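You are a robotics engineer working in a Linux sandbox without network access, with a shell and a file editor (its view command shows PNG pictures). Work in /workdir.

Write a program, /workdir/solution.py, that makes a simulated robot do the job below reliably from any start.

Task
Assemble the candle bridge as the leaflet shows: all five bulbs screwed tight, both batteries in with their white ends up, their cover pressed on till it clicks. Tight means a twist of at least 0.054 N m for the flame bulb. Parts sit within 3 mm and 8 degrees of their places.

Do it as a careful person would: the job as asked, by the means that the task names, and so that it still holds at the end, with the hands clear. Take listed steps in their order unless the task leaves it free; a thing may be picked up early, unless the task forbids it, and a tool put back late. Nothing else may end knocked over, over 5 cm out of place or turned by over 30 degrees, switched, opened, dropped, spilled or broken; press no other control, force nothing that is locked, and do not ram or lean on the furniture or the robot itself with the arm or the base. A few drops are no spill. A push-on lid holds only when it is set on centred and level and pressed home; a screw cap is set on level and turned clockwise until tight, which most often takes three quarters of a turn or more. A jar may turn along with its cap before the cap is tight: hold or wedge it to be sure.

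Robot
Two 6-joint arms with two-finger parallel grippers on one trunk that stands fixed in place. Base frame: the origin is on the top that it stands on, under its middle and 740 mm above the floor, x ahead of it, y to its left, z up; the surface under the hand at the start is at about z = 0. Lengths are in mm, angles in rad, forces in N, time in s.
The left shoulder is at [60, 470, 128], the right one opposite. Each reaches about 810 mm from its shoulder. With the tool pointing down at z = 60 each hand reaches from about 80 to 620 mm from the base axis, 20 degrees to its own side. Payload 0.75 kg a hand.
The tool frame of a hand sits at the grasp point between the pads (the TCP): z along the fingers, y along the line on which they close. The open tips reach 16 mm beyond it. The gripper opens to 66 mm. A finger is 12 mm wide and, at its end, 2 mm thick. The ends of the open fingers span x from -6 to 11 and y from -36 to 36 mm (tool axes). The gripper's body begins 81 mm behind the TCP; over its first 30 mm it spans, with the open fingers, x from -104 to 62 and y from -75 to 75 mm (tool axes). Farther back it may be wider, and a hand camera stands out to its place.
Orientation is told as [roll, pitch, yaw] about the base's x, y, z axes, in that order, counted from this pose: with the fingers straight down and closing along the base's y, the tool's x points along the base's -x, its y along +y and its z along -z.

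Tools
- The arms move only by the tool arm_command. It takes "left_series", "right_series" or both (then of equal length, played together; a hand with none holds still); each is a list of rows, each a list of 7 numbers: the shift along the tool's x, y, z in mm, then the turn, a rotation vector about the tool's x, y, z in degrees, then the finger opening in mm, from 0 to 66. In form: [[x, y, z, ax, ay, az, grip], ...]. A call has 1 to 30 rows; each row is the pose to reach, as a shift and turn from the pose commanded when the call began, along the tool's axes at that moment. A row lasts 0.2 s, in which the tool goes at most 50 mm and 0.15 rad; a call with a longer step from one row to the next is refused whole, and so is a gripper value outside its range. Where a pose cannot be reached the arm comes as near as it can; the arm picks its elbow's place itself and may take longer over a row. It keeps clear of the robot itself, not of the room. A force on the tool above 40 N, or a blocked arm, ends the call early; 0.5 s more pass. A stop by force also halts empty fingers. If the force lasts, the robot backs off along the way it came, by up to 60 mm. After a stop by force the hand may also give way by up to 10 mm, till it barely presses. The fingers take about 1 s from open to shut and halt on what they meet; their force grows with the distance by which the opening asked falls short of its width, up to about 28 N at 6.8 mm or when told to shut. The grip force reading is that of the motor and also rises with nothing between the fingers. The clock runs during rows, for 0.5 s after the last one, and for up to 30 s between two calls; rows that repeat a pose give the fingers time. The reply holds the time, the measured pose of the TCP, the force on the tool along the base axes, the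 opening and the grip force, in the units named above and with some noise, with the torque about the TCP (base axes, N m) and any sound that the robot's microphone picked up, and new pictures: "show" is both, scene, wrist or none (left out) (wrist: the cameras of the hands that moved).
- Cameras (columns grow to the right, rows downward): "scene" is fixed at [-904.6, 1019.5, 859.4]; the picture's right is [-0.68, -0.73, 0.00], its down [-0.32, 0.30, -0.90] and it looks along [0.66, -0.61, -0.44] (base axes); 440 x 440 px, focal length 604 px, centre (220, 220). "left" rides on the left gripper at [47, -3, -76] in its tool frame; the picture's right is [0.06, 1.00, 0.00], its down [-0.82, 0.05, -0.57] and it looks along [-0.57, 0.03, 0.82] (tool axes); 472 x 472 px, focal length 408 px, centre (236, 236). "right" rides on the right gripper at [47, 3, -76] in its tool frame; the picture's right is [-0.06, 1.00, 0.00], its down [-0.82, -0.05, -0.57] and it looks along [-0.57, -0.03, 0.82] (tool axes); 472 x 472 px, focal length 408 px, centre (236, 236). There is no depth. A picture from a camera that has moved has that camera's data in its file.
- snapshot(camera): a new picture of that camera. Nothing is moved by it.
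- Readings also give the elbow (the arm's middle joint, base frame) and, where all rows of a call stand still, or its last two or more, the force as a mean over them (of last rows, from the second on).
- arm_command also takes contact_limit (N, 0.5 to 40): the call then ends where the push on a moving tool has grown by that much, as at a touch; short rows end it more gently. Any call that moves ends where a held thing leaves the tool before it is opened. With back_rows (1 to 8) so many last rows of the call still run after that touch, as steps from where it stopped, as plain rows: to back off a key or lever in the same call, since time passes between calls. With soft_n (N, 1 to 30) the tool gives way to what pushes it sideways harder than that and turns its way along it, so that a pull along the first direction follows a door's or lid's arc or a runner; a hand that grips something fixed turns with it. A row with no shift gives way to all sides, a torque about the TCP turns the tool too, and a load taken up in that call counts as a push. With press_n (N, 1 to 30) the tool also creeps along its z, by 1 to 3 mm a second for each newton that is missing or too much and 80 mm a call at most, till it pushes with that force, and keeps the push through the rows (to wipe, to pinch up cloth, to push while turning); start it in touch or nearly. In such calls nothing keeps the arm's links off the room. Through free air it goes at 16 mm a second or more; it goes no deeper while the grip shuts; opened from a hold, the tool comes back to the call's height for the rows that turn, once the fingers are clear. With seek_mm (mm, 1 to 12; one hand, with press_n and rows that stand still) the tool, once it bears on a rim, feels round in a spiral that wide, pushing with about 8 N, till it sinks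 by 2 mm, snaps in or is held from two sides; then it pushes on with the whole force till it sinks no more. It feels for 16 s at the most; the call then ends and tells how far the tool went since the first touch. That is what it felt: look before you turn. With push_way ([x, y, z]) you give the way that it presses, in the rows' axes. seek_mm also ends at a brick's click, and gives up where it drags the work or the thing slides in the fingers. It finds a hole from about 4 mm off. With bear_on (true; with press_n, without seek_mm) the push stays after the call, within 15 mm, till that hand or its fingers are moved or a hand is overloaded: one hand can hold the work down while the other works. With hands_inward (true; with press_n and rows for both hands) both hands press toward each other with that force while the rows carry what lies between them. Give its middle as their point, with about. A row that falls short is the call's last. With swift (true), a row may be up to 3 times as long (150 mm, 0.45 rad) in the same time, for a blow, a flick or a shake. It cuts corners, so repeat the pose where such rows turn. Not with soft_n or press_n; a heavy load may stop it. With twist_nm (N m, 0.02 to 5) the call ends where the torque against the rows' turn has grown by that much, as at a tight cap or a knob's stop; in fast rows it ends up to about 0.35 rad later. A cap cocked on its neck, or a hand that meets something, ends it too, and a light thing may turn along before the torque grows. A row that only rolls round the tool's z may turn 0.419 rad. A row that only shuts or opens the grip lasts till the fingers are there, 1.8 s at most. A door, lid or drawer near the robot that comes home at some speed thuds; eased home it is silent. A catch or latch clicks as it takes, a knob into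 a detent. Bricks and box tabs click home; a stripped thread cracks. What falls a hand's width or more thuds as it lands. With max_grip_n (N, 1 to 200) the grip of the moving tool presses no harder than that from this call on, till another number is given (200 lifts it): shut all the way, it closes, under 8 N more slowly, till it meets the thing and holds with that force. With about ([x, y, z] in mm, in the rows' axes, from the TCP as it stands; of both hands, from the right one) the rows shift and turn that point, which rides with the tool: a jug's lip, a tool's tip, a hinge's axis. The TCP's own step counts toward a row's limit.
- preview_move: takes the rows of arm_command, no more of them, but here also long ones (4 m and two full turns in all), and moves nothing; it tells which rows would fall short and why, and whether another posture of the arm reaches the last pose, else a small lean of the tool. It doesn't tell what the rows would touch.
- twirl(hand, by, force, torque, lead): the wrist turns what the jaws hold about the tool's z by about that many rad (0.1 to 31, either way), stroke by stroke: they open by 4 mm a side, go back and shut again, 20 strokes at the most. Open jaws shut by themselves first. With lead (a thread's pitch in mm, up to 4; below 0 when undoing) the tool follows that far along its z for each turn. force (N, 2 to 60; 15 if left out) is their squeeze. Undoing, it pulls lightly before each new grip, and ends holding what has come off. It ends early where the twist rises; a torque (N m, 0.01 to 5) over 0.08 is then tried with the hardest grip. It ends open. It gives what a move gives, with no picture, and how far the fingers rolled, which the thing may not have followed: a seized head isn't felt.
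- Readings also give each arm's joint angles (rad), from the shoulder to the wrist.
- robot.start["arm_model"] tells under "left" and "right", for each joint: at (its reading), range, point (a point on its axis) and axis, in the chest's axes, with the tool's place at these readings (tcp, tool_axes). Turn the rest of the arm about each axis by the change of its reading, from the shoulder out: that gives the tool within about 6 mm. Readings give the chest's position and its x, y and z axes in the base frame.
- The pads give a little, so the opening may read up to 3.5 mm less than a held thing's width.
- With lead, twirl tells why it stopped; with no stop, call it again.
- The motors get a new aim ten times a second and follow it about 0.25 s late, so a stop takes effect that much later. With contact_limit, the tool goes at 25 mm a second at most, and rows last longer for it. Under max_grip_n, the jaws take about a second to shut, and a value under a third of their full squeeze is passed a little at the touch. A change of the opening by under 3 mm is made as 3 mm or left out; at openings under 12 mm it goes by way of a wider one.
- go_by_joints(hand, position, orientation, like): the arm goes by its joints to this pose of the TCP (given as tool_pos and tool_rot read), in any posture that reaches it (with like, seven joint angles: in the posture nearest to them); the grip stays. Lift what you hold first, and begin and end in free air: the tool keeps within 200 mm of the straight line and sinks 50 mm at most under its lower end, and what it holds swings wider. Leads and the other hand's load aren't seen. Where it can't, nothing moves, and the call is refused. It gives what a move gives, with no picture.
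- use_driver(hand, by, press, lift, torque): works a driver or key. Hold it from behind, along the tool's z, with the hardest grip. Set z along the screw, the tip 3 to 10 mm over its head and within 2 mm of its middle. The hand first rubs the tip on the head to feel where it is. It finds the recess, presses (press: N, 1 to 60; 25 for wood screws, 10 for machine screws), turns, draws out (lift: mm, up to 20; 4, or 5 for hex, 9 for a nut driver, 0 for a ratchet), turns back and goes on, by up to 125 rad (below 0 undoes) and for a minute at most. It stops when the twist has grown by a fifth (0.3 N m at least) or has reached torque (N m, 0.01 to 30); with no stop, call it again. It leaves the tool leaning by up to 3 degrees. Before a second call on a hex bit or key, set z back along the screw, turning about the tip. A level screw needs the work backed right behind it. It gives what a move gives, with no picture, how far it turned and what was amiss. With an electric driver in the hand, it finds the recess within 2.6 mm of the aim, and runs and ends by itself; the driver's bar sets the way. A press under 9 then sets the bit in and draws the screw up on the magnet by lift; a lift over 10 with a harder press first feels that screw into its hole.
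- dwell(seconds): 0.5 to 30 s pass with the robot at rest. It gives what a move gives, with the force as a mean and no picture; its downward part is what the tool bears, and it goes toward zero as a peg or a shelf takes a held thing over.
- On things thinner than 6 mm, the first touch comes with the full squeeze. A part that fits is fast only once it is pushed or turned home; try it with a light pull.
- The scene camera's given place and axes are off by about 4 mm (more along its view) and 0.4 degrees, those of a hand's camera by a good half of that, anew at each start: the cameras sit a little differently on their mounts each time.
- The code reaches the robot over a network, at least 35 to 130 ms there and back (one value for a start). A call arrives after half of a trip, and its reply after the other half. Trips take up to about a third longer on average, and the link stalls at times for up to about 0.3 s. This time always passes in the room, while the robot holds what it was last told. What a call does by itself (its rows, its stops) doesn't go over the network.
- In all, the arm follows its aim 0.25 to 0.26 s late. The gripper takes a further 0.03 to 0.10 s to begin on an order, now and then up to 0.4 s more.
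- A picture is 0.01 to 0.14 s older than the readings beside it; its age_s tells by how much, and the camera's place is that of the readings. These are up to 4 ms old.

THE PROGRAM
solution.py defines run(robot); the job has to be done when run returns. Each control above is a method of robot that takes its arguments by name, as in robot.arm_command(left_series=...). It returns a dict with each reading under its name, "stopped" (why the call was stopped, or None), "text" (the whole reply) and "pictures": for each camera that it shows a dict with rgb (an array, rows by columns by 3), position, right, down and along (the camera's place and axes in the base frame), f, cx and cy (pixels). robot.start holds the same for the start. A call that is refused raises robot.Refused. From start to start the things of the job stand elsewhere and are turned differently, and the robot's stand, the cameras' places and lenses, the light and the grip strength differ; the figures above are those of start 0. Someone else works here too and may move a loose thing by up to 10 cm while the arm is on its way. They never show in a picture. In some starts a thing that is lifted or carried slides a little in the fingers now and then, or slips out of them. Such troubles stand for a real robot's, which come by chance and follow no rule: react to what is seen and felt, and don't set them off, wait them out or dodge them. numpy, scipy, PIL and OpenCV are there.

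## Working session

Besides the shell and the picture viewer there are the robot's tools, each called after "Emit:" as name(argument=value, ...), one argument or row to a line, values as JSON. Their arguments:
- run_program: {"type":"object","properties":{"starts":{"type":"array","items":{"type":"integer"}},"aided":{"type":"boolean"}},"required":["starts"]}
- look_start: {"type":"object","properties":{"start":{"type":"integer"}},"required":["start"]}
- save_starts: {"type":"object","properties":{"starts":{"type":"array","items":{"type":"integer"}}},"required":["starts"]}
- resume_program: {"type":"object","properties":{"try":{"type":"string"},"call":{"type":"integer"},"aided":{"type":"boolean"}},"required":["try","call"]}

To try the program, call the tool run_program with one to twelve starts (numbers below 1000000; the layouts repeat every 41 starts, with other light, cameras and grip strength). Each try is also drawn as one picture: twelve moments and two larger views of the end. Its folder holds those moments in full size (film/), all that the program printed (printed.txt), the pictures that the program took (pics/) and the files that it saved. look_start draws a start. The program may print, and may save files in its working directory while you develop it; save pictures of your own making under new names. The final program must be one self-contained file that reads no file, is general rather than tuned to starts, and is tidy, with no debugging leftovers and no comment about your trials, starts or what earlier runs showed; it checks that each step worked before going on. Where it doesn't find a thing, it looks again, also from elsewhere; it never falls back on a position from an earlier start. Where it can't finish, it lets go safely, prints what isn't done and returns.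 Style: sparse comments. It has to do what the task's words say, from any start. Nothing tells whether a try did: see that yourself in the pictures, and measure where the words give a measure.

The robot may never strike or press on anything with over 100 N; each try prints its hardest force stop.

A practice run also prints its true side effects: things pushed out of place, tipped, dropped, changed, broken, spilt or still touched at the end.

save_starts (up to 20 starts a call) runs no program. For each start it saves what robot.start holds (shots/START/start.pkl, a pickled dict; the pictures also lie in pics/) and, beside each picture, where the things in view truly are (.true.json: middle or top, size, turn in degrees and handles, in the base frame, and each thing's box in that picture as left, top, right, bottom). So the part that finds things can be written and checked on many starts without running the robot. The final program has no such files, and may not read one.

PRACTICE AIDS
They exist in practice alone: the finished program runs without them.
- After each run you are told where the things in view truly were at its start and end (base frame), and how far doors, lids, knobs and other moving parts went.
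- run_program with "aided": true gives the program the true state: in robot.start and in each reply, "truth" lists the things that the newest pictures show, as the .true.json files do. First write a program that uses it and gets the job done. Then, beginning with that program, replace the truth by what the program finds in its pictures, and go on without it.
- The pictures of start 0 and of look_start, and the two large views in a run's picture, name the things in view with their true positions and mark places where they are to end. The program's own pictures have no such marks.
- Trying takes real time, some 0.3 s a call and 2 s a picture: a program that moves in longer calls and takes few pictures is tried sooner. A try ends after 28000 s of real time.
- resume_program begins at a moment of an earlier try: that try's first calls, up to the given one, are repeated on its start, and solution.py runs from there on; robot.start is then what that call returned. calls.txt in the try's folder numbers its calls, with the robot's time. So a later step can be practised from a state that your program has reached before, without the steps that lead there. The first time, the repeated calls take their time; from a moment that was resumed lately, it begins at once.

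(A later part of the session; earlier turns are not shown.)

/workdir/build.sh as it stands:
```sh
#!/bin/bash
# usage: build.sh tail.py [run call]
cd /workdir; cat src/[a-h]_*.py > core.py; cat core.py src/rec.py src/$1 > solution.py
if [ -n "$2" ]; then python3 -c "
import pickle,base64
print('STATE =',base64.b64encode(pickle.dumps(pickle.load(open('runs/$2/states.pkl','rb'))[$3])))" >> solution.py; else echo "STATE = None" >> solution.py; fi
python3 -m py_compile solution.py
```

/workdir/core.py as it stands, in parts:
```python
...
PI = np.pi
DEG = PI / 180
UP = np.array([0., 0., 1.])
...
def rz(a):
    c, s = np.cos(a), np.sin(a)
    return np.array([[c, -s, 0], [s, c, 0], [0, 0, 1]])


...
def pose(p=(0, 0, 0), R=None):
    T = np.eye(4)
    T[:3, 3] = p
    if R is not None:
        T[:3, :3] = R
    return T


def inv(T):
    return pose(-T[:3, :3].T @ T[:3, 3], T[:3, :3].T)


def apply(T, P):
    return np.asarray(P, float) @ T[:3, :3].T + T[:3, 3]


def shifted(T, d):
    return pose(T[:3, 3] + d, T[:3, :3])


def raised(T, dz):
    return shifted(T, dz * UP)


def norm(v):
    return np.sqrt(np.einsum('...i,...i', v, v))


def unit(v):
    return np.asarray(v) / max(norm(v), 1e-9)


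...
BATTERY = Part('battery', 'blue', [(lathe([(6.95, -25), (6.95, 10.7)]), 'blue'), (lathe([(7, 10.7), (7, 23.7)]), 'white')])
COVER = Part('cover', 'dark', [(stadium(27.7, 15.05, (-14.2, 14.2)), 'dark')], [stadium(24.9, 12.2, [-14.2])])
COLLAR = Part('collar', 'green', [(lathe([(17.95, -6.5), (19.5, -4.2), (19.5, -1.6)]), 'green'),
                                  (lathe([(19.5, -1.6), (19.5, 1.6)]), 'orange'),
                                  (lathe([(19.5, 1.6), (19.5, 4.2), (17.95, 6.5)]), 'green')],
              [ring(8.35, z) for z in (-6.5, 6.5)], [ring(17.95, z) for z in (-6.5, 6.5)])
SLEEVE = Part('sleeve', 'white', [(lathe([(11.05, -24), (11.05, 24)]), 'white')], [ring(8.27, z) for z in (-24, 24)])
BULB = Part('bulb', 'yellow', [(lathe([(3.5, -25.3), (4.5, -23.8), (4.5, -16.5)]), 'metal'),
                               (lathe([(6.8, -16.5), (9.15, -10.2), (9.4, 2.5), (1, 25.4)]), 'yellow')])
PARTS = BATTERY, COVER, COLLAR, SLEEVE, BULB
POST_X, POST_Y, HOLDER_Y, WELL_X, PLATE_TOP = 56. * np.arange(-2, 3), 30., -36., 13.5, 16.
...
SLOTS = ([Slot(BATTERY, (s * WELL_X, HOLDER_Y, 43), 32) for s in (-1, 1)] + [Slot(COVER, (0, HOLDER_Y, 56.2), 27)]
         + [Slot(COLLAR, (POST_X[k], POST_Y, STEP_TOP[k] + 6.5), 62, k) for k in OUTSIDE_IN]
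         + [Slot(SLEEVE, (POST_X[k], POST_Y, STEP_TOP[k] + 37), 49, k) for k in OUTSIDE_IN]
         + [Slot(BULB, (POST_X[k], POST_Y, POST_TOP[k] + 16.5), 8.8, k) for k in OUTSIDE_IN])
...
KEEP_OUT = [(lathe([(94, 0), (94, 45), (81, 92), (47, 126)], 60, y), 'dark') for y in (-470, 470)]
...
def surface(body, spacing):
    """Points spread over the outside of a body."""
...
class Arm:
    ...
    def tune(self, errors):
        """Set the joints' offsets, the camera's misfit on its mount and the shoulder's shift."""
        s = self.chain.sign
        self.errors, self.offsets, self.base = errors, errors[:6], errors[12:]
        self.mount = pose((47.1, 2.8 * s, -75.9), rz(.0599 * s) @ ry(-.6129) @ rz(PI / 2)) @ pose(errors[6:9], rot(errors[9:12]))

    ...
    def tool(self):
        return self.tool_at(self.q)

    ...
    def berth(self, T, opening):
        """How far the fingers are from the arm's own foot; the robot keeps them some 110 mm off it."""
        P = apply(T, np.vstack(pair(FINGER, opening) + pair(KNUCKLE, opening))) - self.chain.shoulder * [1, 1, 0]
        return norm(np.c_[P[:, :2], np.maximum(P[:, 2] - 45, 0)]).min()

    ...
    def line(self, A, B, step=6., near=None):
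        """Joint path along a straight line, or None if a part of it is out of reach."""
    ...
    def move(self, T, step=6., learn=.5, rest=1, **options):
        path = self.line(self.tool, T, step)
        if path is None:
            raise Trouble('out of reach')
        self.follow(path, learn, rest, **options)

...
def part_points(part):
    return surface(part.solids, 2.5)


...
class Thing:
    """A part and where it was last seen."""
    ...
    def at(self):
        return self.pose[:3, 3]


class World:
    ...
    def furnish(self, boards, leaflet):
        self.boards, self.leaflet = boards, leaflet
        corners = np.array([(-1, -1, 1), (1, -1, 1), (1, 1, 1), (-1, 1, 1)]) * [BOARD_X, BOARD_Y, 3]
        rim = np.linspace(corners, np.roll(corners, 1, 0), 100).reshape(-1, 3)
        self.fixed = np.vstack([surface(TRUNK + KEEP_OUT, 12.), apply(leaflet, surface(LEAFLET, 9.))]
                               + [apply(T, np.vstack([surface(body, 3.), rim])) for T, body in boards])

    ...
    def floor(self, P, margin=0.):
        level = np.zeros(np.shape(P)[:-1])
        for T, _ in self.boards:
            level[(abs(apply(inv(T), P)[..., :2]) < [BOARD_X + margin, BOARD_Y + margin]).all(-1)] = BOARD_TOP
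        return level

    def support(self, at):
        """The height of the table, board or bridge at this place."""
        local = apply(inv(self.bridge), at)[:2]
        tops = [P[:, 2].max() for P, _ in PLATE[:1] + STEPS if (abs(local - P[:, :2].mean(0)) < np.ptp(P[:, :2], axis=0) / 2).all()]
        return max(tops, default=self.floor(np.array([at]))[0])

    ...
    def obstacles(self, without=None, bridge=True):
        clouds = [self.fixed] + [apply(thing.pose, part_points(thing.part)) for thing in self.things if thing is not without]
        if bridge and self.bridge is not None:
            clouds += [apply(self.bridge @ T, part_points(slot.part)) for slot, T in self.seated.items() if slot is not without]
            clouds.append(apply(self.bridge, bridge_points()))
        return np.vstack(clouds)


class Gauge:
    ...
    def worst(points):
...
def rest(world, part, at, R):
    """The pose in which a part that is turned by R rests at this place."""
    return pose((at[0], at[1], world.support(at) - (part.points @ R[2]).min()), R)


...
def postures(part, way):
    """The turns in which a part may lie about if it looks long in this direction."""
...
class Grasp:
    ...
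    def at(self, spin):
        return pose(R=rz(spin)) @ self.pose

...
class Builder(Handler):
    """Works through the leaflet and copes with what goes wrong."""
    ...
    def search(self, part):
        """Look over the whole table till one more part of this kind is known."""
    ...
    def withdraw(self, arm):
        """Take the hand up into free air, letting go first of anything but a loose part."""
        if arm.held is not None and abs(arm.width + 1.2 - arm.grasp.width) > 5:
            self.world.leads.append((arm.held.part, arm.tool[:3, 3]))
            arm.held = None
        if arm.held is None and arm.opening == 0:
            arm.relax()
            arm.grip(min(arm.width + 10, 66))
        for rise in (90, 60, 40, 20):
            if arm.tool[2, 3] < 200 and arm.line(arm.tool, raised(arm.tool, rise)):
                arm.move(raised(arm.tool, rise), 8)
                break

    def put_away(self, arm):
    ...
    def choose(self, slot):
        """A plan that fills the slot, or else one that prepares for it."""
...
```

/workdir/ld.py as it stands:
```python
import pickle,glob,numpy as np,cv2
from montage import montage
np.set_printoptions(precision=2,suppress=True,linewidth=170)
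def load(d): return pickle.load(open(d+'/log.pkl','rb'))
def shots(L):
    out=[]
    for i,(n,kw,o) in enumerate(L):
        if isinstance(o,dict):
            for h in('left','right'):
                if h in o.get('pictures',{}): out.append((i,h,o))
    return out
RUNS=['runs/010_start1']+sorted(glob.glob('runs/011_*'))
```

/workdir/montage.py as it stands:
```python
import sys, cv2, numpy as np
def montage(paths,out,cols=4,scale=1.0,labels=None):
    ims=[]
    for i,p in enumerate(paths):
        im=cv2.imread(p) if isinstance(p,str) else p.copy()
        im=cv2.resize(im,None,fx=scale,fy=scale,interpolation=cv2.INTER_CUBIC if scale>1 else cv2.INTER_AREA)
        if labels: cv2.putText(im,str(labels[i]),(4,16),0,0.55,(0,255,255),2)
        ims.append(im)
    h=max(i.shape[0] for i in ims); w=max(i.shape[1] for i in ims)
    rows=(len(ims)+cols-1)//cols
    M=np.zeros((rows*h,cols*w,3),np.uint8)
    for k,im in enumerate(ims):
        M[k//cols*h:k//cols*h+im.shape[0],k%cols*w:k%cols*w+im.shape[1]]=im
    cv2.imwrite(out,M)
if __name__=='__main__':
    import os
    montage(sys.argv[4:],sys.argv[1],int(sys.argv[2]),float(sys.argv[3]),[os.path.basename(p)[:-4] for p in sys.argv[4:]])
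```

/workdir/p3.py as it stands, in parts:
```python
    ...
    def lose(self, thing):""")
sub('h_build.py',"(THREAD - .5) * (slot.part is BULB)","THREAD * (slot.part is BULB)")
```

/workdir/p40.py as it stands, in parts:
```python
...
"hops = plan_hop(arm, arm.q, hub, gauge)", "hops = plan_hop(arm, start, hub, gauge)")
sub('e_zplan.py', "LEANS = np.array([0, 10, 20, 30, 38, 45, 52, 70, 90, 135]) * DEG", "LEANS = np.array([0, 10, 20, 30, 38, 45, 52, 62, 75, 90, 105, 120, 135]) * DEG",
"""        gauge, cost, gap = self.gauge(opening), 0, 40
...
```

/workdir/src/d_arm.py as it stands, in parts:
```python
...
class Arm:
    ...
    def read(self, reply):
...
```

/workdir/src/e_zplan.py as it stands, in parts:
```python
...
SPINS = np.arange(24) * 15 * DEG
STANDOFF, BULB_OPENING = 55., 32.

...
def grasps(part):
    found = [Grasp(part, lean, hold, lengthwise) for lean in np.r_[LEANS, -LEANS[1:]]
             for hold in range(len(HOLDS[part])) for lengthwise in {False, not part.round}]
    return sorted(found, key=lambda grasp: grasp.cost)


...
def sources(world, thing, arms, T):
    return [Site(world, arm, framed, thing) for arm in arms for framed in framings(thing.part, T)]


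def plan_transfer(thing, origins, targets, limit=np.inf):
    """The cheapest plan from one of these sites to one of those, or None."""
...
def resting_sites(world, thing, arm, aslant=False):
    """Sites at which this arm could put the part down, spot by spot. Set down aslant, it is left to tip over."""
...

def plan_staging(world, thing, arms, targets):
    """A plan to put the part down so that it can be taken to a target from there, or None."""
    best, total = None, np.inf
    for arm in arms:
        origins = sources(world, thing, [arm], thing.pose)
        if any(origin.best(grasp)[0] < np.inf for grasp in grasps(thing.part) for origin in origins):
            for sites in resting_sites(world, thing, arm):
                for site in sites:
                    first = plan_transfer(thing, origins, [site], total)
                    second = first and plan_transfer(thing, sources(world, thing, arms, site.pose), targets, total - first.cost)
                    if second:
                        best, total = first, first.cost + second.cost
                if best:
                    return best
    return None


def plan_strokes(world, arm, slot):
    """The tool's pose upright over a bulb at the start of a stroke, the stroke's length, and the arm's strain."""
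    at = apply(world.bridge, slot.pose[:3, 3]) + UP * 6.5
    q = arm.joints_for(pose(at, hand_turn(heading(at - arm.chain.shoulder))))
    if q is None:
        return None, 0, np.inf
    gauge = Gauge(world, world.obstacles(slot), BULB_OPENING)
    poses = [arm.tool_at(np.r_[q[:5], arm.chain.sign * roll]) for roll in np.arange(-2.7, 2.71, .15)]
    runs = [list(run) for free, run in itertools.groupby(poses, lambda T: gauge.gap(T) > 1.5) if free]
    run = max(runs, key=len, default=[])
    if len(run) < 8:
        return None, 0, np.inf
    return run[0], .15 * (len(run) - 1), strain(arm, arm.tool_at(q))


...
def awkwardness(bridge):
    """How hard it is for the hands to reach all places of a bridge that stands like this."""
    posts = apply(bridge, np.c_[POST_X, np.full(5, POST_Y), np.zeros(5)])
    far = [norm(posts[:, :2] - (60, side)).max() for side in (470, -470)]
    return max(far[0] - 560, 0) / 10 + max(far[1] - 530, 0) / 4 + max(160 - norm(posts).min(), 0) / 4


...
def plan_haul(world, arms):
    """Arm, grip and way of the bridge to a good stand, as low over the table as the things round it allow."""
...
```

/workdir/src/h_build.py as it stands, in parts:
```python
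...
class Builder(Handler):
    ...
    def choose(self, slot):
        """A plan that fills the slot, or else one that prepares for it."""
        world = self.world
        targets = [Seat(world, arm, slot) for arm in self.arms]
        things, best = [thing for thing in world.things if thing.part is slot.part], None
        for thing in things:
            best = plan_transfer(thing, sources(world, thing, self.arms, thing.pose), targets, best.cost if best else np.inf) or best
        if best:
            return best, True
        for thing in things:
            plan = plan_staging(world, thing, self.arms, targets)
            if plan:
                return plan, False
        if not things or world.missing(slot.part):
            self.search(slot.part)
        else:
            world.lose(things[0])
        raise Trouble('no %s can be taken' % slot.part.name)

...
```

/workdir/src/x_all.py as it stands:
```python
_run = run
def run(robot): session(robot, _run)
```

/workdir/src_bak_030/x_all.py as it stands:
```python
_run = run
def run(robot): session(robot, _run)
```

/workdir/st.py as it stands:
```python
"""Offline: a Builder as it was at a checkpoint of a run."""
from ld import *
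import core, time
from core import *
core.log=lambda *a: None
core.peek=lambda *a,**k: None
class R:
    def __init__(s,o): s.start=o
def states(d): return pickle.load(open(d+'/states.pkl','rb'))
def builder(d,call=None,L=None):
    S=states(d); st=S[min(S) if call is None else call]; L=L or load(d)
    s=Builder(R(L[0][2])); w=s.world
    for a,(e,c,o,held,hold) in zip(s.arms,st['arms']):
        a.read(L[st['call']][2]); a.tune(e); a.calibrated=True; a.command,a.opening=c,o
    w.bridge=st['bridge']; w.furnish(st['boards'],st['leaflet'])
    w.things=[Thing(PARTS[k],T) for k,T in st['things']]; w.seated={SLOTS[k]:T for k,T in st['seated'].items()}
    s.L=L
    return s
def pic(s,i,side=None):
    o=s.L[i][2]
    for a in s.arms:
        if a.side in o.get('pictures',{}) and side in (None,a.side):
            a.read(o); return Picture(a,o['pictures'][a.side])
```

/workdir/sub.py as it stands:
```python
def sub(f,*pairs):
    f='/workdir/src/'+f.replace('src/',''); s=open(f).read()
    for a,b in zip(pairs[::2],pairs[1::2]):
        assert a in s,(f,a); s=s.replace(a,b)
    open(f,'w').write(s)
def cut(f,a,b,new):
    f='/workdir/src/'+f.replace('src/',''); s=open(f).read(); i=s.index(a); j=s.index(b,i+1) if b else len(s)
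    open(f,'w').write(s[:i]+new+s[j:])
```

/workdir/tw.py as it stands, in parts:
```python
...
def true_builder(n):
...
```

```bash
cd /workdir && cat > t36.py <<'EOF'
from ld import *
import sys,re
for d in sorted(glob.glob('runs/02[5-9]_*')+glob.glob('runs/030_*')):
    L=load(d); first={}; B=None
    txt=open(d+'/dbg.txt').read()
    laid=[np.array(m.split(),float) for m in re.findall(r'lay down \[([^\]]*)\]',txt)]
    cp=int(re.search(r'CHECKPOINT (\d+)',txt).group(1))
    known=[]; out=[]
    for i,(n,kw,o) in enumerate(L):
        if not isinstance(o,dict) or not o.get('pictures'): continue
        for t in o.get('truth',[]):
            c=np.array(t['centre'])
            if t['name']=='candle bridge': B=t
            if t['name'] not in('battery','battery cover','candle collar','candle sleeve','flame bulb'): continue
            if any(n==t['name'] and np.linalg.norm(c-k)<12 for n,k in known): continue
            if min(np.linalg.norm(c-o[h+'_tool_pos']) for h in('left','right'))<40 and i>cp: continue
            known.append((t['name'],c))
            if i>cp and c[2]<36 and not any(np.linalg.norm((c-l)[:2])<25 for l in laid): out.append((i,t['name'],c.tolist(),t['tilt'],'bridge',B['centre'][:2],B['yaw']))
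    print(d,out)
EOF
python3 t36.py
```

```text
runs/025_start1 []
runs/025_start13 []
runs/025_start20 [(132, 'candle collar', [182.0, 269.0, 7.0], 0, 'bridge', [242.0, -23.0], -166.0)]
runs/025_start6 []
runs/025_start7 []
runs/025_start9 []
runs/026_start6 []
runs/027_start10 []
runs/027_start11 [(49, 'battery', [209.0, -132.0, 7.0], 90, 'bridge', [237.0, -26.0], -163.0), (175, 'candle collar', [98.0, 248.0, 7.0], 0, 'bridge', [236.0, -27.0], -163.0)]
runs/027_start12 [(190, 'candle collar', [107.0, 359.0, 7.0], 0, 'bridge', [228.0, -48.0], -165.0)]
runs/027_start13 [(131, 'candle collar', [417.0, 325.0, 15.0], 0, 'bridge', [236.0, -29.0], -164.0), (198, 'candle collar', [186.0, 405.0, 7.0], 0, 'bridge', [236.0, -29.0], -164.0)]
runs/027_start14 []
runs/027_start15 [(161, 'candle collar', [451.0, -170.0, 28.0], 90, 'bridge', [238.0, -26.0], -164.0), (635, 'flame bulb', [-66.0, -32.0, -731.0], 92, 'bridge', [239.0, -28.0], -164.0)]
runs/027_start16 [(134, 'candle collar', [80.0, 249.0, 7.0], 0, 'bridge', [233.0, -33.0], -164.0)]
runs/027_start3 []Traceback (most recent call last):
  File "/workdir/t36.py", line 4, in <module>
    L=load(d); first={}; B=None
  File "/workdir/ld.py", line 4, in load
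    def load(d): return pickle.load(open(d+'/log.pkl','rb'))
                                    ~~~~^^^^^^^^^^^^^^^^^^^
FileNotFoundError: [Errno 2] No such file or directory: 'runs/027_start8/log.pkl'
```

```bash
cd /workdir && cat > p41.py <<'EOF'
from sub import *
sub('h_build.py', """        for rise in (90, 60, 40, 20):
            if arm.tool[2, 3] < 200 and arm.line(arm.tool, raised(arm.tool, rise)):
                arm.move(raised(arm.tool, rise), 8)
                break
""", """        outward = unit((arm.tool[:3, 3] - arm.chain.shoulder) * [1, 1, 0])
        for way, rise in itertools.product((UP, UP + outward / 2), (90, 60, 40, 20)):
            with contextlib.suppress(Trouble):
                if arm.tool[2, 3] < 200:
                    arm.move(shifted(arm.tool, way * rise), 8)
                break
""")
EOF
python3 p41.py; ./build.sh x_all.py; cat > mc.py <<'EOF'
"""Dead zones of the grasp planner: python3 mc.py seed n region"""
import os; os.environ['OMP_NUM_THREADS']=os.environ['OPENBLAS_NUM_THREADS']='1'
from st import *
import sys
seed,N,region=int(sys.argv[1]),int(sys.argv[2]),sys.argv[3]
rng=np.random.default_rng(seed)
dirs=[d for d in sorted(glob.glob('runs/02[89]_*')+glob.glob('runs/030_*')) if len(states(d))>=18]
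import core
def world_of(d,k):
    S=states(d); st=S[sorted(S)[k]]
    s=Builder(R(pickle.load(open('shots/0/start.pkl','rb')))); w=s.world
    for a,(e,c,o,held,hold) in zip(s.arms,st['arms']): a.tune(e); a.calibrated=True
    w.bridge=st['bridge']; w.furnish(st['boards'],st['leaflet'])
    w.things=[Thing(PARTS[k],T) for k,T in st['things']]; w.seated={SLOTS[k]:T for k,T in st['seated'].items()}
    return s
if __name__=='__main__':
  bad=0
  for it in range(N):
    d=dirs[rng.integers(len(dirs))]; k=int(rng.choice([1,2,7,7,12,12,17,17])); slot=SLOTS[k]; part=slot.part
    s=world_of(d,k); w=s.world; w.things=[t for t in w.things if t.part is not part]
    cloud=w.obstacles(); keep=apply(pose(),surface(KEEP_OUT,12.)); tree=cKDTree(cloud[cKDTree(keep).query(cloud)[0]>.01])
    while 1:
        if region=='bridge': at=apply(w.bridge,(rng.uniform(-200,200),rng.uniform(-130,150),0))
        elif region=='shoulder': at=np.array([60,470*rng.choice([-1,1]),0])+rz(rng.uniform(0,2*PI))[:,0]*rng.uniform(120,200)
        else: at=np.array([rng.uniform(0,560),rng.uniform(-540,540),0])
        if at[0]<0 or abs(at[1])>540 or norm(at[:2]-(60,470*np.sign(at[1])))<120: continue
        Rs=[R_ for R_ in postures(part,rng.uniform(0,2*PI)) if not(part is BULB and R_[2,2]>.5) and not(part is COLLAR and R_[2,2]<.5)]
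        T=rest(w,part,at,Rs[rng.integers(len(Rs))])
        P=apply(T,part_points(part))
        if w.support(at)>10 or np.ptp(w.floor(P))>0 or tree.query(P[P[:,2]>w.floor(P)+2.5])[0].min()<5: continue
        L=apply(inv(w.leaflet),at)
        if L[0]>-5 and abs(L[1])<215: continue
        break
    th=Thing(part,T); w.things.append(th); s.search=lambda p: None
    t=time.time()
    try:
        plan,direct=s.choose(slot); res='%s %s lean %.0f cost %.1f'%('direct' if direct else 'stage',plan.target.arm.side,plan.grasp.lean/DEG,plan.cost)
        if region=='shoulder': res+=' berth %.0f'%plan.target.arm.berth(plan.start@plan.grasp.at(plan.spin),plan.opening)
    except Trouble: res='NONE'; bad+=1
    print(d[5:],k,part.name,at[:2].round(),'local',apply(inv(w.bridge),at)[:2].round(),'r %.0f'%norm(at[:2]-(60,470*np.sign(at[1]))),'axis',T[:3,2].round(2),res,'%.1fs'%(time.time()-t),flush=True)
  print('bad',bad,'of',N)
EOF
(python3 mc.py 1 120 bridge > mc_b.txt &); timeout 560 python3 mc.py 2 100 shoulder > mc_s.txt; grep -c . mc_b.txt mc_s.txt; grep "NONE\|bad" mc_b.txt mc_s.txt
```

```text
mc_b.txt:110
mc_s.txt:101
mc_b.txt:029_start19 12 sleeve [ 78. -38.] local [-141.   99.] r 433 axis [-0.41 -0.91  0.  ] NONE 1.0s
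mc_b.txt:030_start22 17 bulb [104.  13.] local [121. -76.] r 459 axis [0.87 0.49 0.  ] NONE 0.5s
mc_b.txt:029_start18 17 bulb [82. 42.] local [ 133. -112.] r 428 axis [ 0.46 -0.89  0.  ] NONE 0.4s
mc_b.txt:029_start17 17 bulb [ 303. -106.] local [-45.  92.] r 438 axis [-0.79 -0.61  0.  ] NONE 0.6s
mc_b.txt:028_start10 2 cover [112.  60.] local [ 102. -112.] r 413 axis [ 0. -0. -1.] NONE 0.2s
mc_b.txt:029_start18 2 cover [ 320. -157.] local [-46. 146.] r 407 axis [-0.56 -0.83  0.  ] NONE 2.3s
mc_b.txt:030_start22 2 cover [  67. -146.] local [197.  73.] r 324 axis [0.74 0.68 0.  ] NONE 2.4s
mc_b.txt:028_start13 2 cover [404. 110.] local [-199.  -85.] r 498 axis [-0.  0. -1.] NONE 0.1s
mc_b.txt:030_start23 2 cover [356.  76.] local [146. 126.] r 493 axis [-0.74  0.68  0.  ] NONE 0.1s
mc_b.txt:028_start13 2 cover [265.  93.] local [ -61. -107.] r 429 axis [-0.  0. -1.] NONE 0.7s
mc_b.txt:030_start25 2 cover [ 224. -140.] local [ 44. 104.] r 369 axis [ 0. -0. -1.] NONE 0.1s
mc_b.txt:030_start23 17 bulb [430. -50.] local [184. -20.] r 560 axis [-0.03  1.    0.  ] NONE 0.6s
mc_b.txt:029_start5 17 bulb [ 58. -98.] local [194.  16.] r 372 axis [-0.88  0.47  0.  ] NONE 0.4s
mc_s.txt:028_start11 2 cover [ 217. -532.] local [163. 478.] r 169 axis [ 0. -0. -1.] NONE 1.4s
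mc_s.txt:030_start21 2 cover [  4. 323.] local [ 120. -378.] r 157 axis [0.93 0.38 0.  ] NONE 2.7s
mc_s.txt:029_start2 2 cover [245. 537.] local [-177. -554.] r 197 axis [ 0. -0. -1.] NONE 1.4s
mc_s.txt:029_start18 2 cover [  56. -311.] local [248. 227.] r 159 axis [-0. -0. -1.] NONE 0.2s
mc_s.txt:030_start22 2 cover [ 151. -343.] local [162. 285.] r 156 axis [0.69 0.72 0.  ] NONE 1.7s
mc_s.txt:028_start11 2 cover [ 81. 309.] local [  54. -368.] r 162 axis [-0.66  0.75  0.  ] NONE 1.8s
mc_s.txt:bad 6 of 100
```

```bash
cd /workdir && cat > p42.py <<'EOF'
from sub import *
cut('e_zplan.py', "def plan_staging(", "def plan_strokes(", '''def plan_staging(world, thing, arms, targets):
    """A plan to put the part down in a free place, if possible so that it can be taken straight to a target from there."""
    best, total = None, np.inf
    for arm in arms:
        origins = sources(world, thing, [arm], thing.pose)
        if any(origin.best(grasp)[0] < np.inf for grasp in grasps(thing.part) for origin in origins):
            for sites in resting_sites(world, thing, arm):
                for site in sites:
                    first = plan_transfer(thing, origins, [site], total)
                    second = first and plan_transfer(thing, sources(world, thing, arms, site.pose), targets, total - first.cost)
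                    if first and first.cost + (second.cost if second else DETOUR) < total:
                        best, total = first, first.cost + (second.cost if second else DETOUR)
                if total < DETOUR:
                    return best
    return best


''')
sub('e_zplan.py', "STANDOFF, BULB_OPENING = 55., 32.", "STANDOFF, BULB_OPENING, DETOUR = 55., 32., 100.")
cut('h_build.py', "        things, best = [thing for", "        if not things or world.missing", '''        things = [thing for thing in world.things if thing.part is slot.part]
        in_the_way = [thing for thing in things if (abs(apply(inv(world.bridge), thing.at)[:2] - (0, POST_Y)) < (225, 115)).all()]
        for group in (in_the_way, things):
            best = None
            for thing in group:
                best = plan_transfer(thing, sources(world, thing, self.arms, thing.pose), targets, best.cost if best else np.inf) or best
            if best:
                return best, True
            for thing in group:
                plan = plan_staging(world, thing, self.arms, targets)
                if plan:
                    return plan, False
''')
EOF
python3 p42.py; ./build.sh x_all.py; sed -n '/def choose/,/def place/p' src/h_build.py; cat mc_s.txt | sort -k1,1 | awk '{print}' | grep -o "r 1[0-9][0-9].*" | sort | head -50
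```

```text
    def choose(self, slot):
        """A plan that fills the slot, or else one that prepares for it."""
        world = self.world
        targets = [Seat(world, arm, slot) for arm in self.arms]
        things = [thing for thing in world.things if thing.part is slot.part]
        in_the_way = [thing for thing in things if (abs(apply(inv(world.bridge), thing.at)[:2] - (0, POST_Y)) < (225, 115)).all()]
        for group in (in_the_way, things):
            best = None
            for thing in group:
                best = plan_transfer(thing, sources(world, thing, self.arms, thing.pose), targets, best.cost if best else np.inf) or best
            if best:
                return best, True
            for thing in group:
                plan = plan_staging(world, thing, self.arms, targets)
                if plan:
                    return plan, False
        if not things or world.missing(slot.part):
            self.search(slot.part)
        else:
            world.lose(things[0])
        raise Trouble('no %s can be taken' % slot.part.name)

    def place(self, arm, slot):
r 124 axis [ 0.  0. -1.] stage left lean -135 cost 16.2 berth 118 1.1s
r 124 axis [-0.99  0.15  0.  ] stage left lean 120 cost 22.2 berth 106 2.4s
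r 126 axis [-1.   -0.02  0.  ] stage right lean -62 cost 17.4 berth 100 2.5s
r 126 axis [0. 0. 1.] direct right lean 20 cost 10.9 berth 121 0.6s
r 127 axis [ 0.84 -0.54  0.  ] stage left lean -52 cost 11.2 berth 124 4.1s
r 128 axis [-0.97 -0.23  0.  ] direct left lean 45 cost 21.3 berth 109 0.2s
r 128 axis [0. 0. 1.] direct left lean 20 cost 11.8 berth 124 0.3s
r 129 axis [ 0.9  -0.43  0.  ] stage left lean -62 cost 20.1 berth 104 1.6s
r 130 axis [ 0.87 -0.5   0.  ] direct right lean -45 cost 8.8 berth 127 0.4s
r 130 axis [-0.95  0.31  0.  ] stage left lean 120 cost 15.3 berth 119 1.2s
r 130 axis [0. 0. 1.] direct left lean 30 cost 11.9 berth 123 0.3s
r 132 axis [0. 0. 1.] direct right lean 30 cost 9.3 berth 126 0.6s
r 132 axis [0.19 0.98 0.  ] stage left lean 105 cost 18.9 berth 118 1.8s
r 133 axis [-0.24 -0.97  0.  ] stage left lean -52 cost 9.1 berth 125 0.5s
r 133 axis [0.72 0.69 0.  ] stage right lean -75 cost 21.4 berth 102 2.8s
r 134 axis [-0.87 -0.5   0.  ] stage right lean -62 cost 11.2 berth 118 2.6s
r 134 axis [0. 0. 1.] direct right lean 20 cost 9.5 berth 128 0.5s
r 134 axis [0. 0. 1.] direct right lean 30 cost 8.8 berth 128 0.5s
r 135 axis [-0.71  0.71  0.  ] direct right lean -45 cost 8.0 berth 129 0.4s
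r 135 axis [0. 0. 1.] direct right lean 20 cost 9.8 berth 129 0.4s
r 137 axis [0. 0. 1.] direct left lean 20 cost 10.3 berth 133 0.6s
r 137 axis [0. 0. 1.] direct left lean 38 cost 6.8 berth 128 0.6s
r 139 axis [0. 0. 1.] direct right lean 20 cost 7.8 berth 131 0.8s
r 139 axis [0. 0. 1.] direct right lean 30 cost 6.6 berth 128 1.2s
r 139 axis [0. 0. 1.] direct right lean 30 cost 6.7 berth 128 0.7s
r 140 axis [-0.52 -0.86  0.  ] stage left lean -62 cost 19.8 berth 109 2.0s
r 140 axis [0. 0. 1.] direct right lean 38 cost 6.1 berth 130 0.7s
r 142 axis [0. 0. 1.] direct left lean 38 cost 8.8 berth 135 0.5s
r 143 axis [0.05 1.   0.  ] direct left lean 38 cost 28.0 berth 92 0.2s
r 144 axis [ 1.   -0.05  0.  ] direct left lean -52 cost 16.5 berth 127 0.2s
r 144 axis [0. 0. 1.] direct right lean 30 cost 8.2 berth 137 0.4s
r 144 axis [0.44 0.9  0.  ] stage left lean -45 cost 10.2 berth 116 0.6s
r 145 axis [ 0.44 -0.9   0.  ] stage right lean 120 cost 16.2 berth 130 2.5s
r 145 axis [-0.16 -0.99  0.  ] stage right lean 105 cost 18.9 berth 119 2.8s
r 145 axis [0.93 0.36 0.  ] direct left lean 45 cost 13.3 berth 128 0.4s
r 148 axis [0. 0. 1.] direct left lean 38 cost 5.9 berth 136 1.2s
r 150 axis [0. 0. 1.] direct left lean 45 cost 5.7 berth 138 0.6s
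r 150 axis [0.82 0.57 0.  ] stage right lean -62 cost 11.4 berth 138 1.5s
r 151 axis [0. 0. 1.] direct left lean 20 cost 9.4 berth 146 0.6s
r 155 axis [-0.46 -0.89  0.  ] stage right lean -62 cost 8.9 berth 147 3.0s
r 156 axis [ 0.68 -0.73  0.  ] direct left lean -52 cost 14.5 berth 144 0.4s
r 156 axis [ 0.85 -0.53  0.  ] direct right lean 45 cost 19.1 berth 106 0.5s
r 156 axis [0.46 0.89 0.  ] stage left lean 105 cost 15.0 berth 145 2.1s
r 156 axis [0.69 0.72 0.  ] NONE 1.7s
r 157 axis [0. 0. 1.] direct left lean 45 cost 5.6 berth 140 1.0s
r 157 axis [0.93 0.38 0.  ] NONE 2.7s
r 158 axis [0. 0. 1.] direct left lean 20 cost 10.2 berth 131 0.5s
r 158 axis [0. 0. 1.] direct left lean 20 cost 9.8 berth 154 0.7s
r 158 axis [0. 0. 1.] direct left lean 38 cost 5.5 berth 148 0.7s
r 158 axis [0. 0. 1.] direct right lean 20 cost 7.7 berth 152 0.4s
```

```bash
cd /workdir && cat > p43.py <<'EOF'
from sub import *
cut('e_zplan.py', "def plan_staging(", "def plan_strokes(", '''def plan_staging(world, thing, arms, targets, limit=np.inf):
    """A plan to put the part down in a free place, if possible so that it can be taken straight to a target from there."""
    best = None
    for arm in arms:
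        origins = sources(world, thing, [arm], thing.pose)
        if any(origin.best(grasp)[0] < np.inf for grasp in grasps(thing.part) for origin in origins):
            for sites in resting_sites(world, thing, arm):
                for site in sites:
                    first = plan_transfer(thing, origins, [site], 2 * limit)
                    if first:
                        second = plan_transfer(thing, sources(world, thing, arms, site.pose), targets, limit - first.cost / 2)
                        cost = first.cost / 2 + (second.cost if second else DETOUR)
                        if cost < limit:
                            best, limit = first, cost
                if best and limit < DETOUR:
                    return best
    return best


''')
sub('h_build.py', """            if best:
                return best, True
            for thing in group:
                plan = plan_staging(world, thing, self.arms, targets)
                if plan:
                    return plan, False
""", """            for thing in group if best is None else [best.thing] * int(best.cost > 15):
                plan = plan_staging(world, thing, self.arms, targets, best.cost if best else np.inf)
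                if plan:
                    return plan, False
            if best:
                return best, True
""")
EOF
python3 p43.py; ./build.sh x_all.py; cat > worst.py <<'EOF'
"""Each part of each layout as the last of its kind: python3 worst.py first last"""
import os; os.environ['OMP_NUM_THREADS']=os.environ['OPENBLAS_NUM_THREADS']='1'
from tw import *
LAST={BATTERY:1,COVER:2,COLLAR:7,SLEEVE:12,BULB:17}
for n in range(int(sys.argv[1]),int(sys.argv[2])):
    s=true_builder(n); w=s.world; s.search=lambda p: None
    if awkwardness(w.bridge)>4.5:
        try:
            goal=plan_haul(w,s.arms)[3]
            if awkwardness(goal)<awkwardness(w.bridge)-2: w.bridge=goal
        except Trouble as e: print(n,e)
    allt=list(w.things); out=[]; t0=time.time()
    for th in allt:
        k=LAST[th.part]; w.seated={sl:sl.pose for sl in SLOTS[:k]}
        w.things=[t for t in allt if t is th or PARTS.index(t.part)>PARTS.index(th.part)]
        try:
            plan,direct=s.choose(SLOTS[k])
            if plan.cost>14 or not direct: out.append('%s%s up%.0f %s %.0f l%.0f'%(th.part.name,th.at[:2].astype(int),th.pose[2,2],'direct' if direct else 'stage',plan.cost,plan.grasp.lean/DEG))
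        except Trouble: out.append('NONE %s%s'%(th.part.name,th.at[:2].astype(int)))
    print(n,len(allt),'%.0fs'%(time.time()-t0),'; '.join(out),flush=True)
EOF
(python3 worst.py 0 20 > w0.txt 2>&1 &); timeout 560 python3 worst.py 20 41 > w1.txt 2>&1; sleep 5; cat w0.txt w1.txt
```

```text
0 15 9s NONE collar[127 204]
1 15 7s NONE collar[436 369]
2 15 10s 
3 15 8s NONE collar[129 275]; NONE bulb[ 197 -230]
4 15 7s 
/workdir/core.py:1251: RuntimeWarning: divide by zero encountered in divide
  cost = abs(reach - 370) / 40 + 300 / room + 9 * (room < 42)
5 15 10s bulb[ 170 -308] up0 stage 20 l105
6 15 10s NONE sleeve[500 191]
7 15 9s NONE bulb[ 173 -220]
8 15 13s sleeve[495 463] up0 stage 6 l-75
9 15 12s 
10 15 9s NONE collar[342 435]
11 15 11s NONE collar[438 352]
12 15 9s 
13 15 10s NONE sleeve[503 180]; battery[ 562 -386] up0 stage 6 l75
14 15 11s NONE collar[188 443]; battery[434 -98] up0 stage 8 l-90
15 15 14s sleeve[469 513] up0 stage 6 l-62; bulb[ 182 -182] up0 stage 12 l75
16 14 10s NONE bulb[ 334 -173]
17 15 10s 
18 15 10s 
19 15 10s NONE sleeve[501 195]; battery[ 317 -470] up0 stage 5 l-52
20 15 7s battery[ 480 -150] up0 direct 15 l45
/workdir/core.py:1251: RuntimeWarning: divide by zero encountered in divide
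  cost = abs(reach - 370) / 40 + 300 / room + 9 * (room < 42)
21 15 10s bulb[ 169 -130] up0 stage 11 l-75
22 15 8s NONE collar[240 437]; NONE collar[308 167]
23 14 13s bulb[ 101 -274] up0 stage 17 l90; cover[ 274 -470] up1 stage 4 l38
24 15 10s NONE collar[196 171]
25 15 11s bulb[ 168 -344] up0 stage 16 l-52
26 15 13s battery[ 423 -150] up0 stage 7 l90; bulb[ 167 -234] up0 stage 15 l105
27 15 11s NONE collar[201 174]
28 15 10s 
29 15 9s bulb[ 210 -464] up0 stage 15 l-62
30 15 9s NONE collar[271 174]
31 15 12s collar[223 450] up1 stage 13 l30
32 15 12s 
33 15 7s 
34 15 8s 
35 15 7s collar[238 449] up1 direct 14 l-20
36 15 9s bulb[ 231 -224] up0 stage 15 l90
37 15 10s bulb[ 141 -364] up0 stage 14 l-52
38 15 10s NONE battery[ 505 -165]
39 15 7s NONE collar[328 439]
40 15 9s NONE collar[320 165]
```

```bash
cd /workdir && python3 - <<'EOF'
from sub import *
sub('e_zplan.py', "300 / room + 9", "300 / np.maximum(room, 1) + 9")
EOF
./build.sh x_all.py; cat > worst2.py <<'EOF'
"""Each part of each run as the last of its kind"""
import os; os.environ['OMP_NUM_THREADS']=os.environ['OPENBLAS_NUM_THREADS']='1'
import sys; A=sys.argv[1:]; sys.argv=['',0,0,'']
from mc import *
LAST={BATTERY:1,COVER:2,COLLAR:7,SLEEVE:12,BULB:17}
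for d in [d for a in A for d in sorted(glob.glob(a))]:
    if not os.path.exists(d+'/states.pkl') or len(states(d))<2: continue
    s=world_of(d,0); w=s.world; s.search=lambda p: None; w.bridge=world_of(d,1).world.bridge
    allt=list(w.things); out=[]; t0=time.time()
    for th in allt:
        k=LAST[th.part]; w.seated={sl:sl.pose for sl in SLOTS[:k]}
        w.things=[t for t in allt if t is th or PARTS.index(t.part)>PARTS.index(th.part)]
        try:
            plan,direct=s.choose(SLOTS[k])
            if plan.cost>14 or not direct: out.append('%s%s up%.1f %s %.0f l%.0f'%(th.part.name,th.at[:2].astype(int),th.pose[2,2],'direct' if direct else 'stage',plan.cost,plan.grasp.lean/DEG))
        except Trouble: out.append('NONE %s%s'%(th.part.name,th.at[:2].astype(int)))
    print(d[5:],len(allt),'%.0fs'%(time.time()-t0),'; '.join(out),flush=True)
EOF
(python3 worst2.py 'runs/025_*' 'runs/027_*' > w0.txt 2>&1 &); timeout 560 python3 worst2.py 'runs/02[89]_*' 'runs/030_*' > w1.txt 2>&1; sleep 5; cat w0.txt w1.txt
```

```text
025_start1 18 16s cover[ 320 -464] up-0.0 stage 7 l62
025_start13 18 15s battery[ 564 -382] up-0.0 stage 6 l-90
025_start20 18 14s battery[ 476 -158] up0.0 stage 7 l-90
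025_start6 18 8s 
025_start7 18 8s 
025_start9 18 9s 
027_start10 18 8s 
027_start11 18 9s 
027_start12 17 9s 
027_start13 18 8s battery[ 564 -382] up-0.0 stage 7 l-90
027_start14 18 10s battery[ 438 -100] up0.0 stage 7 l90
027_start15 19 9s 
027_start16 18 14s bulb[ 335 -171] up-0.1 stage 11 l90; bulb[ 121 -300] up-0.0 stage 12 l-62
027_start3 18 9s bulb[ 290 -134] up-0.0 stage 12 l105
028_start0 17 17s bulb[ 112 -178] up-0.0 stage 13 l90
028_start10 18 12s 
028_start11 18 13s 
028_start13 18 10s battery[ 564 -382] up-0.0 stage 7 l-90
028_start14 18 9s battery[ 438 -100] up0.0 stage 7 l90
028_start15 19 8s 
029_start17 18 8s 
029_start18 18 9s 
029_start19 18 8s bulb[ 359 -126] up-0.0 stage 10 l-75; cover[ 431 -313] up1.0 stage 1 l0
029_start2 19 11s bulb[ 532 -386] up-0.0 stage 10 l-90
029_start5 18 11s bulb[ 170 -310] up-0.0 stage 14 l-90
029_start8 18 9s bulb[ 367 -147] up-0.0 stage 10 l90
030_start21 18 11s bulb[ 167 -130] up-0.0 stage 13 l105; cover[ 385 -216] up1.0 stage 1 l0
030_start22 17 9s sleeve[559 410] up0.0 stage 6 l62
030_start23 19 10s bulb[ 103 -274] up-0.0 stage 13 l-75
030_start24 18 13s bulb[ 201 -488] up0.0 stage 18 l-75
030_start25 18 11s bulb[ 163 -345] up-0.0 stage 15 l120
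030_start26 18 10s battery[ 426 -155] up0.0 stage 6 l75
```

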